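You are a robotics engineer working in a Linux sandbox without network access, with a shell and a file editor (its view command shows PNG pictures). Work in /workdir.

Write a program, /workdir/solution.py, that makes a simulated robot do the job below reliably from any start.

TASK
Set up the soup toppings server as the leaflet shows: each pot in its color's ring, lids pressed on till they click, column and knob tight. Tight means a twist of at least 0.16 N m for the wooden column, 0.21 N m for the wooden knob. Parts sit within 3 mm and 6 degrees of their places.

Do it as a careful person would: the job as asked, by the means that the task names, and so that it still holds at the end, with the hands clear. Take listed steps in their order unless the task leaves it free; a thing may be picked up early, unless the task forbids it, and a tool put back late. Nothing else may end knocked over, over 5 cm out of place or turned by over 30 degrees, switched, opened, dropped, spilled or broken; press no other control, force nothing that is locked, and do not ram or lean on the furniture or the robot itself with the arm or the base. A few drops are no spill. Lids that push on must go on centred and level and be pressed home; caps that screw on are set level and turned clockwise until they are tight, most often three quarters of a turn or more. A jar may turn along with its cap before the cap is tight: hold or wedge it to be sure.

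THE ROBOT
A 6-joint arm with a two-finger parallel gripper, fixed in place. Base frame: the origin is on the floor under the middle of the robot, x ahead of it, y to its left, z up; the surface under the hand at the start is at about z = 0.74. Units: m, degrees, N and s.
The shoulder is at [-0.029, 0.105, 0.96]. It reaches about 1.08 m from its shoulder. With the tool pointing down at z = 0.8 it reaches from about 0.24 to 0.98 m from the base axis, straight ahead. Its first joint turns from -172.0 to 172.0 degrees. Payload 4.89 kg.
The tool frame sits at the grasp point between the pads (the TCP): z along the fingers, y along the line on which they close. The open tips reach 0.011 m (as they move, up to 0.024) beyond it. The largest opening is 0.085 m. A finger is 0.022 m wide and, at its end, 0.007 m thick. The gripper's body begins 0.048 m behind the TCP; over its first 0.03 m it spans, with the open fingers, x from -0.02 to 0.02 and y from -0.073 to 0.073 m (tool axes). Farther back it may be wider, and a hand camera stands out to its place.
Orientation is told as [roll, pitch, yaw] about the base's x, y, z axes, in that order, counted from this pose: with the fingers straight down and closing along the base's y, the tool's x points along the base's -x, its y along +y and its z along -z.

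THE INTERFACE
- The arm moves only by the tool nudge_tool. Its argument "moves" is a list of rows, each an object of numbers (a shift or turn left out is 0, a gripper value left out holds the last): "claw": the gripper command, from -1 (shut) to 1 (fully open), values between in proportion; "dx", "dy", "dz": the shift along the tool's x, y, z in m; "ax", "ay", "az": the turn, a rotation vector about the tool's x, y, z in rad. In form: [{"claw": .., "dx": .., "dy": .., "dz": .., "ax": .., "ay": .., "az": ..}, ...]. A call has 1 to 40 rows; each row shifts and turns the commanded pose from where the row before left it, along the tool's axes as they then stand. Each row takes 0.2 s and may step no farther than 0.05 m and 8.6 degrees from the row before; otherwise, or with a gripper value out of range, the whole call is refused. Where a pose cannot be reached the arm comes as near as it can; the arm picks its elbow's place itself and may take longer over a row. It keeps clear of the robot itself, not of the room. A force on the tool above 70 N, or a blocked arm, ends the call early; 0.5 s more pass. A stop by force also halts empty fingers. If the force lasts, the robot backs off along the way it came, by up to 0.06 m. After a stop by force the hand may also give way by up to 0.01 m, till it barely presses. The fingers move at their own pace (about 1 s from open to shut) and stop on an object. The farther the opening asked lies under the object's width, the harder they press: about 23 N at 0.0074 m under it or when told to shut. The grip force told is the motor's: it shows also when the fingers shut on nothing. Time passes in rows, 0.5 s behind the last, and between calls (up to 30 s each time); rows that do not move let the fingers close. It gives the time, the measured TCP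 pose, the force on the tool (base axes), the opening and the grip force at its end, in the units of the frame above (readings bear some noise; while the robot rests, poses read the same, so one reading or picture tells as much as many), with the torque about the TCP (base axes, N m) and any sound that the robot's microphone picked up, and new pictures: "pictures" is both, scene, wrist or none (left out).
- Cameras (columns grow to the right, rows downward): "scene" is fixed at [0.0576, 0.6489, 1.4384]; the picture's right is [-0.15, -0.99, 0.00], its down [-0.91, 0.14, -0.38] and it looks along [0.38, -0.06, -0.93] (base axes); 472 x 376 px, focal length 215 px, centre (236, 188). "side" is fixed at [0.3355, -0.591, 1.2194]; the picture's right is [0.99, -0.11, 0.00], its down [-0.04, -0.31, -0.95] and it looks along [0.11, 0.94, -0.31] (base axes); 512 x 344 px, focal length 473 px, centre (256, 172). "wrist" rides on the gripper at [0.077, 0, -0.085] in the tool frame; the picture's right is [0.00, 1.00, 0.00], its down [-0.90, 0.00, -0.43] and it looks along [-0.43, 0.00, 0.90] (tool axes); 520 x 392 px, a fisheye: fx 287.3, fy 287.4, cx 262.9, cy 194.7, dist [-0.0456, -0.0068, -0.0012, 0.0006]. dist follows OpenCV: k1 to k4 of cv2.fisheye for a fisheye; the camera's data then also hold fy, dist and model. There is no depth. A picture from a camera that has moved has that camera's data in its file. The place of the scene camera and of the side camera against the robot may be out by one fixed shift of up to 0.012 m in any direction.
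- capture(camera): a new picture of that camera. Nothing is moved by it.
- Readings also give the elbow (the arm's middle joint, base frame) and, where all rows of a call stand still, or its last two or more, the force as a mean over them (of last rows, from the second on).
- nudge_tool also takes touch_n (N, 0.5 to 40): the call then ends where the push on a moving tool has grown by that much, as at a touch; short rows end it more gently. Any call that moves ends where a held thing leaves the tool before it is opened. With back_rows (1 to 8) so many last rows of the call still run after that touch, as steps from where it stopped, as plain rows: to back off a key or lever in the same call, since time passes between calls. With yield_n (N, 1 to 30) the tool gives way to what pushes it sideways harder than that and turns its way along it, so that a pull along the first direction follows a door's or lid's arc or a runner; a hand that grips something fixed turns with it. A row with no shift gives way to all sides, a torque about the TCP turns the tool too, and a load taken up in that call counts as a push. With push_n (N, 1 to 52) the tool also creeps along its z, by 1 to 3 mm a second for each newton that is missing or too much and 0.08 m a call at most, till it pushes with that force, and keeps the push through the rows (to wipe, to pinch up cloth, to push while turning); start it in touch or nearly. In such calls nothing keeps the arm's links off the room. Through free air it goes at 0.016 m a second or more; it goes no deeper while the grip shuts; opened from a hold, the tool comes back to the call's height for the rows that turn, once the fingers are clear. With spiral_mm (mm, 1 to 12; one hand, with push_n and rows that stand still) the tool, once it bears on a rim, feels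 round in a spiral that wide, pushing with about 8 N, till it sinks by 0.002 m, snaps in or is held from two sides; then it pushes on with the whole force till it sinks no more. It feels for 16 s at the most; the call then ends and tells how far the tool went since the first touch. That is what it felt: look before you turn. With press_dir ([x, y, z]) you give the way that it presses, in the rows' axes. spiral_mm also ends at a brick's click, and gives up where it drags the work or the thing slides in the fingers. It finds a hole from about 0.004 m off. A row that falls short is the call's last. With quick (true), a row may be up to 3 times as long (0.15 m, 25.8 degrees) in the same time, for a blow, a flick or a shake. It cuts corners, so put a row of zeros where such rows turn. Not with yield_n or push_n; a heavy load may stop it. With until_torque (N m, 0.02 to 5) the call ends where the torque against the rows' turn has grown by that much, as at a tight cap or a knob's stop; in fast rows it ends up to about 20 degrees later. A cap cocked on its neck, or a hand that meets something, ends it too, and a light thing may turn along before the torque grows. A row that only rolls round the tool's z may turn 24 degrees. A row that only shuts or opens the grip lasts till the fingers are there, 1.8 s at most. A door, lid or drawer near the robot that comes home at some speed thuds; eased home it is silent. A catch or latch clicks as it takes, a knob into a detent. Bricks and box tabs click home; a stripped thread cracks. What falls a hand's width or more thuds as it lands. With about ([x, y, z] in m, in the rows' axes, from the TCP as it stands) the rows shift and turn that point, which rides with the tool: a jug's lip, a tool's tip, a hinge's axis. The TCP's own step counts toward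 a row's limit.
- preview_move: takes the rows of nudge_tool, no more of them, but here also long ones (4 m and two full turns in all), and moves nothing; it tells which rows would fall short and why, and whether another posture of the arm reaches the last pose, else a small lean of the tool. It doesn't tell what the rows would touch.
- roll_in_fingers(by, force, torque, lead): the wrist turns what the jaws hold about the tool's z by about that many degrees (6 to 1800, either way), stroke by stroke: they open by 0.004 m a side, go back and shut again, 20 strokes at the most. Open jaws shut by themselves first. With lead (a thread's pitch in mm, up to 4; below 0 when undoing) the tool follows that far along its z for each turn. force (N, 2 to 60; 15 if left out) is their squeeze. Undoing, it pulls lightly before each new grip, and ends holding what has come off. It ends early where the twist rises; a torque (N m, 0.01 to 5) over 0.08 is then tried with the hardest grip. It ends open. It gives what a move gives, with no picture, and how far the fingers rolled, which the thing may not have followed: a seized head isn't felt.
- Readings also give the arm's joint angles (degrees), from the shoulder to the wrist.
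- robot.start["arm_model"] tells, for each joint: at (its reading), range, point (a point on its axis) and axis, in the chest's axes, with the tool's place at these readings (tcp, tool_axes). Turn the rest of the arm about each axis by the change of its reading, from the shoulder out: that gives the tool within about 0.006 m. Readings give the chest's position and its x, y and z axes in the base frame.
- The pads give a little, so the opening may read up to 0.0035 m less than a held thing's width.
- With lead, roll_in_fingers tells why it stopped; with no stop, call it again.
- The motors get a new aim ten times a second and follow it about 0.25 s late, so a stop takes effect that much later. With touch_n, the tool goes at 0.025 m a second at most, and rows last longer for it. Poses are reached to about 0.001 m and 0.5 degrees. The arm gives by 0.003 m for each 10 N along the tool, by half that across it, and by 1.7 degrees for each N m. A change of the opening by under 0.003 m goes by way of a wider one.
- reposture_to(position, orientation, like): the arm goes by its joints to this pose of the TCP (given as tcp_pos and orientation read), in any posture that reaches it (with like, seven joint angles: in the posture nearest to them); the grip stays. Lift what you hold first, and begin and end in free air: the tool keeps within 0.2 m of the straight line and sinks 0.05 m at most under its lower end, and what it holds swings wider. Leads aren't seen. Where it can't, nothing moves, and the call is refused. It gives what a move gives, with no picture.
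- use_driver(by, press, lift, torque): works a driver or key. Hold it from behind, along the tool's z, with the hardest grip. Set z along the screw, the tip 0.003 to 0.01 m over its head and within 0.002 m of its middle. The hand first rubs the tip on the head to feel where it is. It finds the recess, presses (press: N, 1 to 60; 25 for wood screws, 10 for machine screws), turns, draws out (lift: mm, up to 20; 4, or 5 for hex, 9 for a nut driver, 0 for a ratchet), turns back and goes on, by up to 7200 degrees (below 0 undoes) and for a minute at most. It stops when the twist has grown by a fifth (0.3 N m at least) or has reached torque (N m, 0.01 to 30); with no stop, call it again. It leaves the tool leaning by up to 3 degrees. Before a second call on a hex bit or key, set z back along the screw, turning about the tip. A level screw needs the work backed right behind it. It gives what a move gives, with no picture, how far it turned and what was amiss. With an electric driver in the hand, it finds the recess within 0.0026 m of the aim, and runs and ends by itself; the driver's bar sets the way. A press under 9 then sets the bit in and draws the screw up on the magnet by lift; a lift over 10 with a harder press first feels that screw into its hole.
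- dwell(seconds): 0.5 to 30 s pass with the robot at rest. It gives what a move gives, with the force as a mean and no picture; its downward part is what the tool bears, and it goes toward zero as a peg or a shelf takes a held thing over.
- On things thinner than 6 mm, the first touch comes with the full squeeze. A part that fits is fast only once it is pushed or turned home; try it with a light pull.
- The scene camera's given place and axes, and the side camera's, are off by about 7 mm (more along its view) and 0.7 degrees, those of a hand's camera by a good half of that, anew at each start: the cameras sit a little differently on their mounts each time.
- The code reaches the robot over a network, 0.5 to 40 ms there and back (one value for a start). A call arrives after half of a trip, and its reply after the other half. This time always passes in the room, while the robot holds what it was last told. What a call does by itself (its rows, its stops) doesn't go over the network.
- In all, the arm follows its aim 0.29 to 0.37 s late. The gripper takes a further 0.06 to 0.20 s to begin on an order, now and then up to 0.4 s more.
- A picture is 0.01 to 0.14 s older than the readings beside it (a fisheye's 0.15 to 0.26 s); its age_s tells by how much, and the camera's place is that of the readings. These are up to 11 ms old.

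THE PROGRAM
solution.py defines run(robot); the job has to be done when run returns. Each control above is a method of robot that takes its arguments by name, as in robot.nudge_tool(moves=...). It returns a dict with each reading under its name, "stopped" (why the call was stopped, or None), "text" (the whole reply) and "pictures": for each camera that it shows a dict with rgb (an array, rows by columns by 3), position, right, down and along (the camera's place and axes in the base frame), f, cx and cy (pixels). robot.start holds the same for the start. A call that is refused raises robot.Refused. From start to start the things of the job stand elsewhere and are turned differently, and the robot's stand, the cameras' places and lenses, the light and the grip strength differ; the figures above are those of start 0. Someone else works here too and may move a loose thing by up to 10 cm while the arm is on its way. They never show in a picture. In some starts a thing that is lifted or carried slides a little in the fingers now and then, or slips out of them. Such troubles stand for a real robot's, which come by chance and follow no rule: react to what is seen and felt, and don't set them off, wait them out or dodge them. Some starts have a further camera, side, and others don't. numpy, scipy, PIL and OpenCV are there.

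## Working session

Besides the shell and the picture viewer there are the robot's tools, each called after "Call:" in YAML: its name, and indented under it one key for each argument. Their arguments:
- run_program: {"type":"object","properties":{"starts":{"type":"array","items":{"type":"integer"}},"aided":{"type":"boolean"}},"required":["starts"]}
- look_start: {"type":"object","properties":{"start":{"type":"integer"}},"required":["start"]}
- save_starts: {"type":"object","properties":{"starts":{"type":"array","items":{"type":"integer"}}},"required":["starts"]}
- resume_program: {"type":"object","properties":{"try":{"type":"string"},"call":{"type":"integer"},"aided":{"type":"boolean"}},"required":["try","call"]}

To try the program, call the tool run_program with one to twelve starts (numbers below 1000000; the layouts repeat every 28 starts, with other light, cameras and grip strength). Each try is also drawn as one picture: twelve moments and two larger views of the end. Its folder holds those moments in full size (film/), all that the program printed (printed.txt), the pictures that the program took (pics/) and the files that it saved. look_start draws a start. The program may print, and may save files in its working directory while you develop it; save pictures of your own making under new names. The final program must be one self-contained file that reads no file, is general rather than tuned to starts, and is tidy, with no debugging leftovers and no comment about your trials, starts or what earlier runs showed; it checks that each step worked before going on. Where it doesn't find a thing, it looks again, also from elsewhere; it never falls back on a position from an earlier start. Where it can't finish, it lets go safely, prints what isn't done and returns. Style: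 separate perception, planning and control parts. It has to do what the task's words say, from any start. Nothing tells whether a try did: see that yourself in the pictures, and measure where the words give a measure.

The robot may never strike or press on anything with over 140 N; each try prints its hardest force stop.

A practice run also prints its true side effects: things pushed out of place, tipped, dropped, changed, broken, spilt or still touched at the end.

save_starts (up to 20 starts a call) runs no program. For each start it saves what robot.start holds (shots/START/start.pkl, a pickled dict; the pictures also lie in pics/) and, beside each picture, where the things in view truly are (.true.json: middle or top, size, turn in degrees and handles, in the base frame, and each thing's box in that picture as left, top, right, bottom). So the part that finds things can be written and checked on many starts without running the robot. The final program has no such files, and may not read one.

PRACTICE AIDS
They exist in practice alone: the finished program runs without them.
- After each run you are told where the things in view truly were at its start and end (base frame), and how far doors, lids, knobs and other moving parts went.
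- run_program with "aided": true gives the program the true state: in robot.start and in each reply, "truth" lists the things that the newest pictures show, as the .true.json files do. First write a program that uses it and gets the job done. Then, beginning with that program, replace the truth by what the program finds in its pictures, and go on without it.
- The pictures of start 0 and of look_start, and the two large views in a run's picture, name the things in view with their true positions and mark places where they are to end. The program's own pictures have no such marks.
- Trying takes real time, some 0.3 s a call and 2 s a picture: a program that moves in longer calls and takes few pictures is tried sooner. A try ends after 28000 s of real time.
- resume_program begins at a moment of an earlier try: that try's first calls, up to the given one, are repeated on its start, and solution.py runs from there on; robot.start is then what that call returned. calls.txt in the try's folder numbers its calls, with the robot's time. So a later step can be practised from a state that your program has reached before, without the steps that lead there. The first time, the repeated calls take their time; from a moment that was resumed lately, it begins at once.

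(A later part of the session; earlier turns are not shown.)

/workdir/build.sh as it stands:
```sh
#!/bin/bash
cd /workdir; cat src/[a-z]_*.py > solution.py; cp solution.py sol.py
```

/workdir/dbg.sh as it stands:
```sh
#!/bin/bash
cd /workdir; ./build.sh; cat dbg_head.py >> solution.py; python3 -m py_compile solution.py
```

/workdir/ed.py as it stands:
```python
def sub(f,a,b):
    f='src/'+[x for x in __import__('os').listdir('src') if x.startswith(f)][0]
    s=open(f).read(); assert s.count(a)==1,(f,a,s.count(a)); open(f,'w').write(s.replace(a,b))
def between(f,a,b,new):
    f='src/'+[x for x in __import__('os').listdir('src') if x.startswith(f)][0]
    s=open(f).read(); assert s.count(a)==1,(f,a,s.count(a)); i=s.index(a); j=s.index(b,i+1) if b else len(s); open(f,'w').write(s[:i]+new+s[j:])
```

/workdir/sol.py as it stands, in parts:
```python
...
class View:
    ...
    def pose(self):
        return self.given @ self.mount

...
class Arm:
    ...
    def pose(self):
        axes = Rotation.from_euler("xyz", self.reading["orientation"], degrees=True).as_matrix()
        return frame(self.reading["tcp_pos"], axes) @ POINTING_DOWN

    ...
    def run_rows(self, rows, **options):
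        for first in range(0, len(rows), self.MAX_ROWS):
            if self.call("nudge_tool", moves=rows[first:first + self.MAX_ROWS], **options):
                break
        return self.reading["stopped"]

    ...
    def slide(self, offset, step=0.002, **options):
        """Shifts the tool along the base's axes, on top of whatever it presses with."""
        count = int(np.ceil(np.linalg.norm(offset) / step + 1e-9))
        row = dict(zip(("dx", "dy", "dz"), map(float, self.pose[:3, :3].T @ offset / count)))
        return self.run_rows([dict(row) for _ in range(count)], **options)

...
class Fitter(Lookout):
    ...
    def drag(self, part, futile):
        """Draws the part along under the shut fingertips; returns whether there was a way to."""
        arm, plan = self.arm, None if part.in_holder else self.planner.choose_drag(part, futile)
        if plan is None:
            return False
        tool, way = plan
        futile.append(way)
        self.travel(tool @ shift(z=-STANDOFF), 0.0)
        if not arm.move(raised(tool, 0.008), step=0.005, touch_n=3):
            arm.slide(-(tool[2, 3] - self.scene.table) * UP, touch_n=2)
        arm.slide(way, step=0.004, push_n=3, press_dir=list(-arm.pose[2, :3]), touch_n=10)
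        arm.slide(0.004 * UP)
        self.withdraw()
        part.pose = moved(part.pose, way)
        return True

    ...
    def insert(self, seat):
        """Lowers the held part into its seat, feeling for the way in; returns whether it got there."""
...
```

View /workdir/v/v1.png

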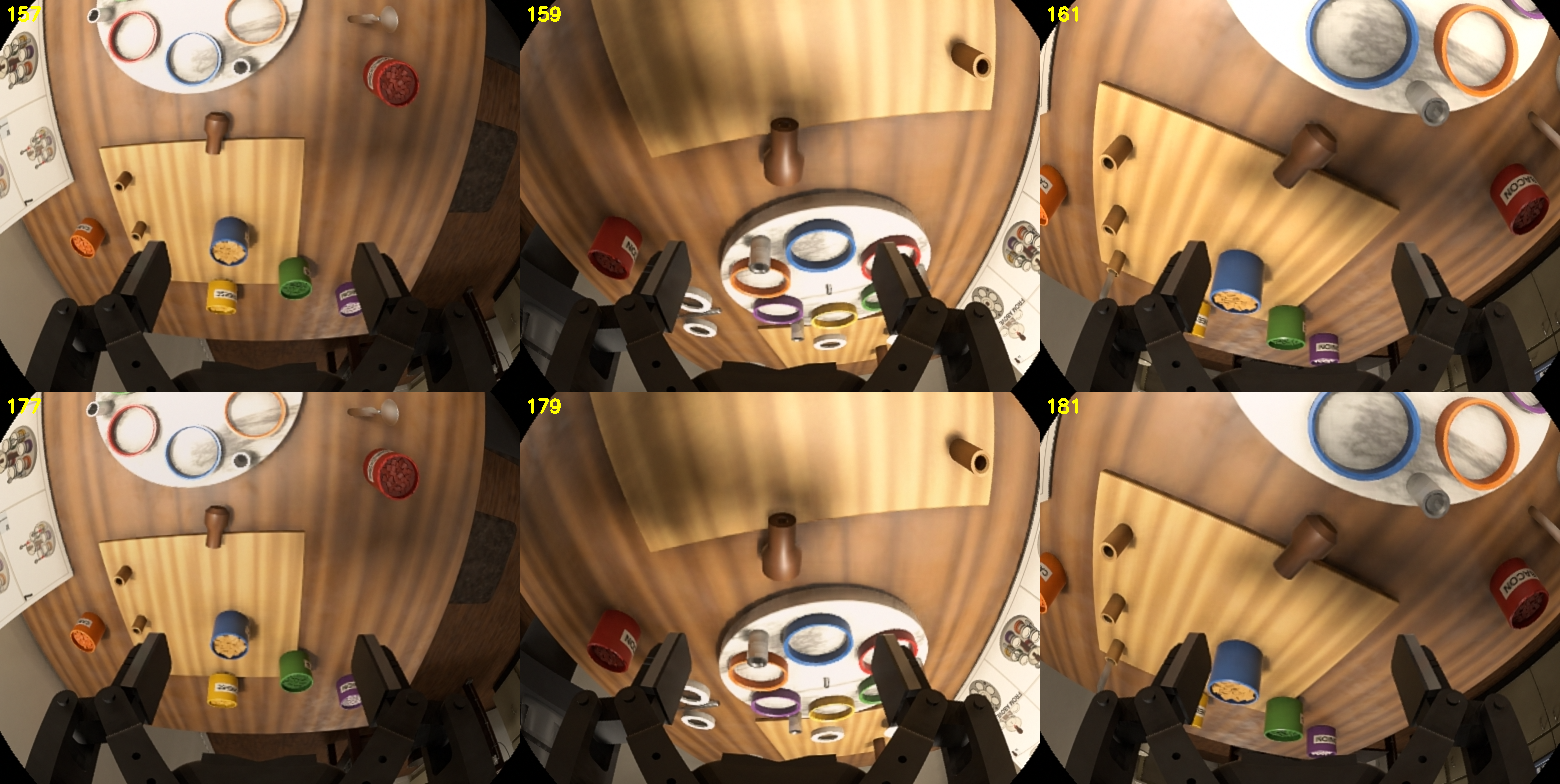

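```bash
cd /workdir; cat > /tmp/p1.py <<'EOF'
import sys; sys.path.insert(0,'/workdir')
from ed import *
sub('m_','''        arm.slide(way, step=0.004, push_n=3, press_dir=list(-arm.pose[2, :3]), touch_n=10)
''','''        press = dict(push_n=4, press_dir=(-arm.pose[2, :3]).tolist())
        arm.run_rows([{} for _ in range(5)], **press)
        arm.slide(way, step=0.003, touch_n=10, **press)
''')
EOF
python3 /tmp/p1.py; ./dbg.sh
```

```text
(no output)
```

Call:
run_program:
  starts: [35,36,37,38,39,40,41,42]

```text
start 35: the program ran to its end; ended at 1188 s after 619 calls; force stops 0; side effects: none; picture: runs/023_start35/film.png
truly, at the start (base frame, m): marble server middle [0.413, 0.505, 0.765], turned -43.0 degrees; cheese pot middle [0.1, 0.825, 0.769], turned 10.0 degrees; chives pot middle [0.054, 0.701, 0.772], turned -41.0 degrees; bacon pot middle [0.199, 0.424, 0.764], turned 106.0 degrees; croutons pot middle [0.177, 0.709, 0.772], turned -70.0 degrees; carrot pot middle [0.342, 0.891, 0.764], turned 60.0 degrees; onion pot middle [-0.078, 0.681, 0.764], turned 49.0 degrees; topping spoon middle [0.219, 0.863, 0.806], turned -45.0 degrees; topping spoon middle [0.279, 0.803, 0.806], turned -45.0 degrees; topping spoon middle [0.339, 0.742, 0.806], turned -45.0 degrees; cracker dish middle [0.654, 0.456, 0.759], turned -10.0 degrees; pot lid middle [0.36, 0.25, 0.746], turned -42.0 degrees; pot lid middle [0.685, 0.093, 0.746], turned 102.0 degrees; pot lid middle [0.555, 0.078, 0.746], turned 25.0 degrees; pot lid middle [0.559, 0.345, 0.754], turned -132.0 degrees; pot lid middle [0.314, 0.337, 0.746], turned 63.0 degrees
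truly, at the end (base frame, m): marble server middle [0.413, 0.505, 0.765], turned -43.0 degrees; cheese pot middle [0.465, 0.455, 0.786], turned -44.0 degrees; chives pot middle [0.483, 0.526, 0.786], turned -45.0 degrees; bacon pot middle [0.429, 0.577, 0.786], turned -45.0 degrees; croutons pot middle [0.359, 0.554, 0.786], turned -43.0 degrees; carrot pot middle [0.343, 0.483, 0.786], turned -45.0 degrees; onion pot middle [0.395, 0.434, 0.786], turned -43.0 degrees; topping spoon middle [0.317, 0.528, 0.82], turned -42.0 degrees; topping spoon middle [0.441, 0.412, 0.82], turned -42.0 degrees; topping spoon middle [0.48, 0.576, 0.82], turned -43.0 degrees; cracker dish middle [0.412, 0.505, 0.878], turned 2.0 degrees; pot lid middle [0.483, 0.526, 0.808], turned -26.0 degrees; pot lid middle [0.395, 0.434, 0.808], turned 139.0 degrees; pot lid middle [0.359, 0.554, 0.808], turned 82.0 degrees; pot lid middle [0.429, 0.577, 0.808], turned -106.0 degrees; pot lid middle [0.343, 0.483, 0.808], turned 110.0 degrees
calls 619 pics 103 cpu 224 wall 2336 mem 439

start 36: the program ran to its end; ended at 1970 s after 770 calls; force stops 0; side effects: none; picture: runs/023_start36/film.png
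truly, at the start (base frame, m): marble server middle [0.464, 0.424, 0.765], turned -31.0 degrees; cheese pot middle [0.179, 0.68, 0.772], turned 114.0 degrees; chives pot middle [0.063, 0.742, 0.764], turned -71.0 degrees; bacon pot middle [0.243, 0.342, 0.764], turned -14.0 degrees; croutons pot middle [0.257, 0.611, 0.772], turned -97.0 degrees; carrot pot middle [0.243, 0.835, 0.768], turned -105.0 degrees; onion pot middle [0.377, 0.791, 0.764], turned 84.0 degrees; topping spoon middle [0.255, 0.757, 0.806], turned -45.0 degrees; topping spoon middle [0.315, 0.696, 0.806], turned -45.0 degrees; topping spoon middle [0.375, 0.636, 0.806], turned -45.0 degrees; cracker dish middle [0.698, 0.32, 0.759], turned 132.0 degrees; pot lid middle [0.623, 0.06, 0.754], turned -49.0 degrees; pot lid middle [0.319, 0.235, 0.746], turned -171.0 degrees; pot lid middle [0.742, 0.027, 0.746], turned -19.0 degrees; pot lid middle [0.58, 0.259, 0.754], turned -45.0 degrees; pot lid middle [0.69, 0.136, 0.754], turned -175.0 degrees
truly, at the end (base frame, m): marble server middle [0.539, 0.341, 0.765], turned -37.0 degrees; cheese pot middle [0.597, 0.297, 0.786], turned -35.0 degrees; chives pot middle [0.607, 0.369, 0.786], turned -39.0 degrees; bacon pot middle [0.547, 0.413, 0.786], turned -35.0 degrees; croutons pot middle [0.481, 0.384, 0.786], turned -37.0 degrees; carrot pot middle [0.472, 0.313, 0.786], turned -34.0 degrees; onion pot middle [0.531, 0.268, 0.786], turned -35.0 degrees; topping spoon middle [0.442, 0.66, 0.806], turned -1.0 degrees; topping spoon middle [0.483, 0.585, 0.806], turned -69.0 degrees; topping spoon middle [0.522, 0.511, 0.806], turned -68.0 degrees; cracker dish middle [0.74, 0.267, 0.759], turned 135.0 degrees; pot lid middle [0.673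, 0.008, 0.754], turned -49.0 degrees; pot lid middle [0.547, 0.413, 0.808], turned -172.0 degrees; pot lid middle [0.607, 0.369, 0.808], turned 18.0 degrees; pot lid middle [0.481, 0.384, 0.808], turned -50.0 degrees; pot lid middle [0.597, 0.297, 0.808], turned -149.0 degrees
#104 The green pot slipped out of the fingers; looking for it.
#132 The green pot slipped out of the fingers; looking for it.
#170 The green pot is not where it was; looking for it.
#294 The blue pot is not where it was; looking for it.
#343 The yellow pot is not where it was; looking for it.
#380 The yellow pot slipped out of the fingers; looking for it.
#429 The red pot is not where it was; looking for it.
#472 The lid is not where it was; looking for it.
#538 The lid is not where it was; looking for it.
#594 The lid is not where it was; looking for it.
#638 The lid is not where it was; looking for it.
#769 Stopped: the lid is not to be seen. Not done: the lids on the pots, the column, the dish, the knob, the spoons in their sockets.
calls 770 pics 270 cpu 741 wall 3741 mem 520

start 37: the program ran to its end; ended at 1342 s after 680 calls; force stops 0; side effects: none; picture: runs/023_start37/film.png
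truly, at the start (base frame, m): marble server middle [0.427, 0.593, 0.765], turned -45.0 degrees; cheese pot middle [0.218, 0.857, 0.772], turned 72.0 degrees; chives pot middle [0.327, 0.74, 0.772], turned -33.0 degrees; bacon pot middle [0.253, 0.531, 0.764], turned -52.0 degrees; croutons pot middle [0.115, 0.883, 0.772], turned 62.0 degrees; carrot pot middle [0.359, 0.959, 0.764], turned 33.0 degrees; onion pot middle [0.174, 0.778, 0.772], turned 92.0 degrees; topping spoon middle [0.219, 0.933, 0.806], turned -45.0 degrees; topping spoon middle [0.279, 0.873, 0.806], turned -45.0 degrees; topping spoon middle [0.339, 0.813, 0.806], turned -45.0 degrees; cracker dish middle [0.804, 0.534, 0.751], turned -63.0 degrees; pot lid middle [0.499, 0.396, 0.754], turned 56.0 degrees; pot lid middle [0.56, 0.279, 0.754], turned 80.0 degrees; pot lid middle [0.809, 0.362, 0.751], turned 19.0 degrees; pot lid middle [0.648, 0.349, 0.754], turned -50.0 degrees; pot lid middle [0.408, 0.257, 0.746], turned 104.0 degrees
truly, at the end (base frame, m): marble server middle [0.427, 0.593, 0.765], turned -45.0 degrees; cheese pot middle [0.479, 0.54, 0.786], turned -46.0 degrees; chives pot middle [0.497, 0.612, 0.786], turned -44.0 degrees; bacon pot middle [0.446, 0.664, 0.786], turned -46.0 degrees; croutons pot middle [0.376, 0.645, 0.786], turned -46.0 degrees; carrot pot middle [0.356, 0.575, 0.786], turned -45.0 degrees; onion pot middle [0.409, 0.523, 0.786], turned -47.0 degrees; topping spoon middle [0.452, 0.498, 0.82], turned -44.0 degrees; topping spoon middle [0.333, 0.618, 0.82], turned -44.0 degrees; topping spoon middle [0.497, 0.662, 0.82], turned -47.0 degrees; cracker dish middle [0.427, 0.593, 0.878], turned -56.0 degrees; pot lid middle [0.409, 0.522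, 0.808], turned 91.0 degrees; pot lid middle [0.446, 0.664, 0.808], turned 116.0 degrees; pot lid middle [0.497, 0.612, 0.808], turned 4.0 degrees; pot lid middle [0.376, 0.645, 0.808], turned -15.0 degrees; pot lid middle [0.479, 0.54, 0.808], turned 129.0 degrees
#384 The column slipped out of the fingers; looking for it.
calls 680 pics 120 cpu 254 wall 2558 mem 439

start 38: the program ran to its end; ended at 1417 s after 688 calls; force stops 0; side effects: none; picture: runs/023_start38/film.png
truly, at the start (base frame, m): marble server middle [0.417, 0.419, 0.765], turned 52.0 degrees; cheese pot middle [0.138, 0.786, 0.764], turned -165.0 degrees; chives pot middle [0.495, 0.906, 0.764], turned -116.0 degrees; bacon pot middle [0.163, 0.53, 0.764], turned -111.0 degrees; croutons pot middle [0.327, 0.626, 0.772], turned 145.0 degrees; carrot pot middle [0.206, 0.835, 0.764], turned -145.0 degrees; onion pot middle [0.341, 0.943, 0.764], turned 154.0 degrees; topping spoon middle [0.325, 0.827, 0.806], turned -45.0 degrees; topping spoon middle [0.385, 0.767, 0.806], turned -45.0 degrees; topping spoon middle [0.445, 0.707, 0.806], turned -45.0 degrees; cracker dish middle [0.795, 0.085, 0.751], turned -146.0 degrees; pot lid middle [0.532, 0.569, 0.746], turned 174.0 degrees; pot lid middle [0.692, 0.173, 0.754], turned -127.0 degrees; pot lid middle [0.482, 0.215, 0.746], turned 124.0 degrees; pot lid middle [0.682, 0.526, 0.746], turned 127.0 degrees; pot lid middle [0.594, 0.138, 0.746], turned 155.0 degrees
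truly, at the end (base frame, m): marble server middle [0.417, 0.418, 0.765], turned 52.0 degrees; cheese pot middle [0.463, 0.477, 0.786], turned 52.0 degrees; chives pot middle [0.391, 0.486, 0.786], turned 51.0 degrees; bacon pot middle [0.345, 0.428, 0.786], turned 52.0 degrees; croutons pot middle [0.372, 0.362, 0.786], turned 53.0 degrees; carrot pot middle [0.444, 0.35, 0.786], turned 52.0 degrees; onion pot middle [0.49, 0.407, 0.786], turned 48.0 degrees; topping spoon middle [0.508, 0.455, 0.82], turned 53.0 degrees; topping spoon middle [0.404, 0.321, 0.82], turned 54.0 degrees; topping spoon middle [0.34, 0.479, 0.82], turned 52.0 degrees; cracker dish middle [0.418, 0.418, 0.878], turned -114.0 degrees; pot lid middle [0.444, 0.35, 0.808], turned 145.0 degrees; pot lid middle [0.463, 0.477, 0.808], turned -94.0 degrees; pot lid middle [0.372, 0.362, 0.808], turned 146.0 degrees; pot lid middle [0.49, 0.407, 0.808], turned 138.0 degrees; pot lid middle [0.345, 0.428, 0.808], turned -173.0 degrees
calls 688 pics 124 cpu 239 wall 2627 mem 435

start 39: the program ran to its end; ended at 1212 s after 583 calls; force stops 0; side effects: none; picture: runs/023_start39/film.png
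truly, at the start (base frame, m): marble server middle [0.519, 0.505, 0.765], turned -46.0 degrees; cheese pot middle [0.174, 0.502, 0.764], turned 139.0 degrees; chives pot middle [0.083, 0.763, 0.764], turned -87.0 degrees; bacon pot middle [0.359, 0.372, 0.764], turned 174.0 degrees; croutons pot middle [0.365, 0.59, 0.772], turned 96.0 degrees; carrot pot middle [0.324, 0.955, 0.764], turned 17.0 degrees; onion pot middle [0.215, 0.666, 0.772], turned -63.0 degrees; topping spoon middle [0.325, 0.827, 0.806], turned -45.0 degrees; topping spoon middle [0.385, 0.767, 0.806], turned -45.0 degrees; topping spoon middle [0.445, 0.707, 0.806], turned -45.0 degrees; cracker dish middle [0.747, 0.432, 0.759], turned 63.0 degrees; pot lid middle [0.677, 0.334, 0.754], turned 60.0 degrees; pot lid middle [0.466, 0.267, 0.746], turned -98.0 degrees; pot lid middle [0.672, 0.011, 0.746], turned 10.0 degrees; pot lid middle [0.916, 0.291, 0.751], turned -138.0 degrees; pot lid middle [0.814, 0.2, 0.754], turned -165.0 degrees
truly, at the end (base frame, m): marble server middle [0.519, 0.505, 0.765], turned -46.0 degrees; cheese pot middle [0.571, 0.452, 0.786], turned -43.0 degrees; chives pot middle [0.591, 0.522, 0.786], turned -46.0 degrees; bacon pot middle [0.54, 0.575, 0.786], turned -45.0 degrees; croutons pot middle [0.469, 0.559, 0.786], turned -44.0 degrees; carrot pot middle [0.449, 0.488, 0.786], turned -46.0 degrees; onion pot middle [0.499, 0.435, 0.786], turned -46.0 degrees; topping spoon middle [0.59, 0.573, 0.82], turned -45.0 degrees; topping spoon middle [0.425, 0.533, 0.82], turned -45.0 degrees; topping spoon middle [0.543, 0.41, 0.82], turned -45.0 degrees; cracker dish middle [0.519, 0.505, 0.878], turned 69.0 degrees; pot lid middle [0.449, 0.488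, 0.808], turned 85.0 degrees; pot lid middle [0.571, 0.452, 0.808], turned -94.0 degrees; pot lid middle [0.469, 0.559, 0.808], turned 63.0 degrees; pot lid middle [0.54, 0.575, 0.808], turned -85.0 degrees; pot lid middle [0.499, 0.435, 0.808], turned -141.0 degrees
calls 583 pics 104 cpu 229 wall 2344 mem 440

start 40: the program ran to its end; ended at 1169 s after 573 calls; force stops 0; side effects: none; picture: runs/023_start40/film.png
truly, at the start (base frame, m): marble server middle [0.356, 0.531, 0.765], turned -50.0 degrees; cheese pot middle [-0.062, 0.533, 0.764], turned 175.0 degrees; chives pot middle [0.165, 0.755, 0.772], turned 10.0 degrees; bacon pot middle [0.039, 0.58, 0.764], turned -145.0 degrees; croutons pot middle [0.12, 0.676, 0.772], turned 62.0 degrees; carrot pot middle [0.288, 0.851, 0.764], turned 64.0 degrees; onion pot middle [-0.106, 0.783, 0.764], turned -60.0 degrees; topping spoon middle [0.148, 0.863, 0.806], turned -45.0 degrees; topping spoon middle [0.208, 0.803, 0.806], turned -45.0 degrees; topping spoon middle [0.269, 0.742, 0.806], turned -45.0 degrees; cracker dish middle [0.555, 0.421, 0.759], turned -45.0 degrees; pot lid middle [0.402, 0.331, 0.754], turned -39.0 degrees; pot lid middle [0.151, 0.415, 0.746], turned -160.0 degrees; pot lid middle [0.723, 0.358, 0.751], turned -92.0 degrees; pot lid middle [0.302, 0.285, 0.746], turned -100.0 degrees; pot lid middle [0.497, 0.091, 0.746], turned -98.0 degrees
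truly, at the end (base frame, m): marble server middle [0.356, 0.531, 0.765], turned -50.0 degrees; cheese pot middle [0.403, 0.475, 0.786], turned -48.0 degrees; chives pot middle [0.428, 0.544, 0.786], turned -50.0 degrees; bacon pot middle [0.381, 0.599, 0.786], turned -50.0 degrees; croutons pot middle [0.309, 0.587, 0.786], turned -51.0 degrees; carrot pot middle [0.283, 0.518, 0.786], turned -50.0 degrees; onion pot middle [0.331, 0.461, 0.786], turned -50.0 degrees; topping spoon middle [0.264, 0.564, 0.82], turned -50.0 degrees; topping spoon middle [0.373, 0.434, 0.82], turned -51.0 degrees; topping spoon middle [0.431, 0.594, 0.82], turned -52.0 degrees; cracker dish middle [0.356, 0.531, 0.878], turned -31.0 degrees; pot lid middle [0.403, 0.475, 0.808], turned -38.0 degrees; pot lid middle [0.381, 0.599, 0.808], turned -170.0 degrees; pot lid middle [0.331, 0.461, 0.808], turned -2.0 degrees; pot lid middle [0.428, 0.544, 0.808], turned -90.0 degrees; pot lid middle [0.283, 0.518, 0.808], turned -59.0 degrees
calls 573 pics 104 cpu 228 wall 2305 mem 438

start 41: the program ran to its end; ended at 1617 s after 844 calls; force stops 0; side effects: none; picture: runs/023_start41/film.png
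truly, at the start (base frame, m): marble server middle [0.437, 0.407, 0.765], turned -151.0 degrees; cheese pot middle [0.367, 0.88, 0.764], turned 126.0 degrees; chives pot middle [0.161, 0.495, 0.764], turned -161.0 degrees; bacon pot middle [0.044, 0.606, 0.764], turned 88.0 degrees; croutons pot middle [0.603, 0.525, 0.764], turned 55.0 degrees; carrot pot middle [0.34, 0.607, 0.772], turned 85.0 degrees; onion pot middle [0.159, 0.677, 0.772], turned -101.0 degrees; topping spoon middle [0.29, 0.792, 0.806], turned -45.0 degrees; topping spoon middle [0.35, 0.732, 0.806], turned -45.0 degrees; topping spoon middle [0.41, 0.672, 0.806], turned -45.0 degrees; cracker dish middle [0.833, 0.422, 0.751], turned 37.0 degrees; pot lid middle [0.536, 0.095, 0.746], turned 142.0 degrees; pot lid middle [0.561, 0.202, 0.754], turned 143.0 degrees; pot lid middle [0.946, 0.224, 0.746], turned -106.0 degrees; pot lid middle [0.651, 0.261, 0.754], turned 134.0 degrees; pot lid middle [0.853, 0.14, 0.746], turned 30.0 degrees
truly, at the end (base frame, m): marble server middle [0.435, 0.407, 0.765], turned -150.0 degrees; cheese pot middle [0.373, 0.37, 0.786], turned -150.0 degrees; chives pot middle [0.435, 0.333, 0.786], turned -152.0 degrees; bacon pot middle [0.498, 0.37, 0.786], turned -149.0 degrees; croutons pot middle [0.498, 0.443, 0.786], turned -151.0 degrees; carrot pot middle [0.435, 0.479, 0.786], turned -151.0 degrees; onion pot middle [0.372, 0.444, 0.786], turned -149.0 degrees; topping spoon middle [0.484, 0.492, 0.82], turned -151.0 degrees; topping spoon middle [0.337, 0.408, 0.82], turned -146.0 degrees; topping spoon middle [0.485, 0.322, 0.82], turned -148.0 degrees; cracker dish middle [0.435, 0.406, 0.878], turned 27.0 degrees; pot lid middle [0.498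, 0.443, 0.808], turned -159.0 degrees; pot lid middle [0.498, 0.37, 0.808], turned 154.0 degrees; pot lid middle [0.372, 0.444, 0.808], turned -76.0 degrees; pot lid middle [0.435, 0.333, 0.808], turned 179.0 degrees; pot lid middle [0.373, 0.37, 0.808], turned 77.0 degrees
#72 The green pot slipped out of the fingers; looking for it.
#271 The lid slipped out of the fingers; looking for it.
#374 The lid slipped out of the fingers; looking for it.
calls 844 pics 145 cpu 318 wall 3240 mem 436

start 42: the program ran to its end; ended at 1203 s after 567 calls; force stops 0; side effects: none; picture: runs/023_start42/film.png
truly, at the start (base frame, m): marble server middle [0.453, 0.505, 0.765], turned -47.0 degrees; cheese pot middle [0.199, 0.765, 0.772], turned -148.0 degrees; chives pot middle [0.069, 0.531, 0.764], turned -147.0 degrees; bacon pot middle [0.263, 0.461, 0.764], turned 113.0 degrees; croutons pot middle [0.306, 0.717, 0.772], turned -7.0 degrees; carrot pot middle [0.045, 0.734, 0.764], turned 58.0 degrees; onion pot middle [0.274, 0.578, 0.772], turned 148.0 degrees; topping spoon middle [0.28, 0.846, 0.806], turned -45.0 degrees; topping spoon middle [0.341, 0.786, 0.806], turned -45.0 degrees; topping spoon middle [0.401, 0.726, 0.806], turned -45.0 degrees; cracker dish middle [0.804, 0.431, 0.751], turned 142.0 degrees; pot lid middle [0.525, 0.274, 0.754], turned -45.0 degrees; pot lid middle [0.764, 0.189, 0.752], turned 43.0 degrees; pot lid middle [0.576, 0.366, 0.754], turned 49.0 degrees; pot lid middle [0.817, 0.283, 0.754], turned 4.0 degrees; pot lid middle [0.607, 0.224, 0.754], turned -128.0 degrees
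truly, at the end (base frame, m): marble server middle [0.452, 0.505, 0.765], turned -47.0 degrees; cheese pot middle [0.501, 0.451, 0.786], turned -48.0 degrees; chives pot middle [0.523, 0.521, 0.786], turned -47.0 degrees; bacon pot middle [0.473, 0.575, 0.786], turned -49.0 degrees; croutons pot middle [0.403, 0.559, 0.786], turned -48.0 degrees; carrot pot middle [0.38, 0.489, 0.786], turned -46.0 degrees; onion pot middle [0.43, 0.435, 0.786], turned -47.0 degrees; topping spoon middle [0.359, 0.535, 0.82], turned -49.0 degrees; topping spoon middle [0.474, 0.409, 0.82], turned -46.0 degrees; topping spoon middle [0.525, 0.571, 0.82], turned -46.0 degrees; cracker dish middle [0.453, 0.505, 0.878], turned 151.0 degrees; pot lid middle [0.403, 0.559, 0.808], turned -22.0 degrees; pot lid middle [0.501, 0.451, 0.808], turned 103.0 degrees; pot lid middle [0.43, 0.435, 0.808], turned 61.0 degrees; pot lid middle [0.523, 0.521, 0.808], turned 27.0 degrees; pot lid middle [0.38, 0.489, 0.808], turned -96.0 degrees
calls 567 pics 106 cpu 238 wall 2331 mem 436
```

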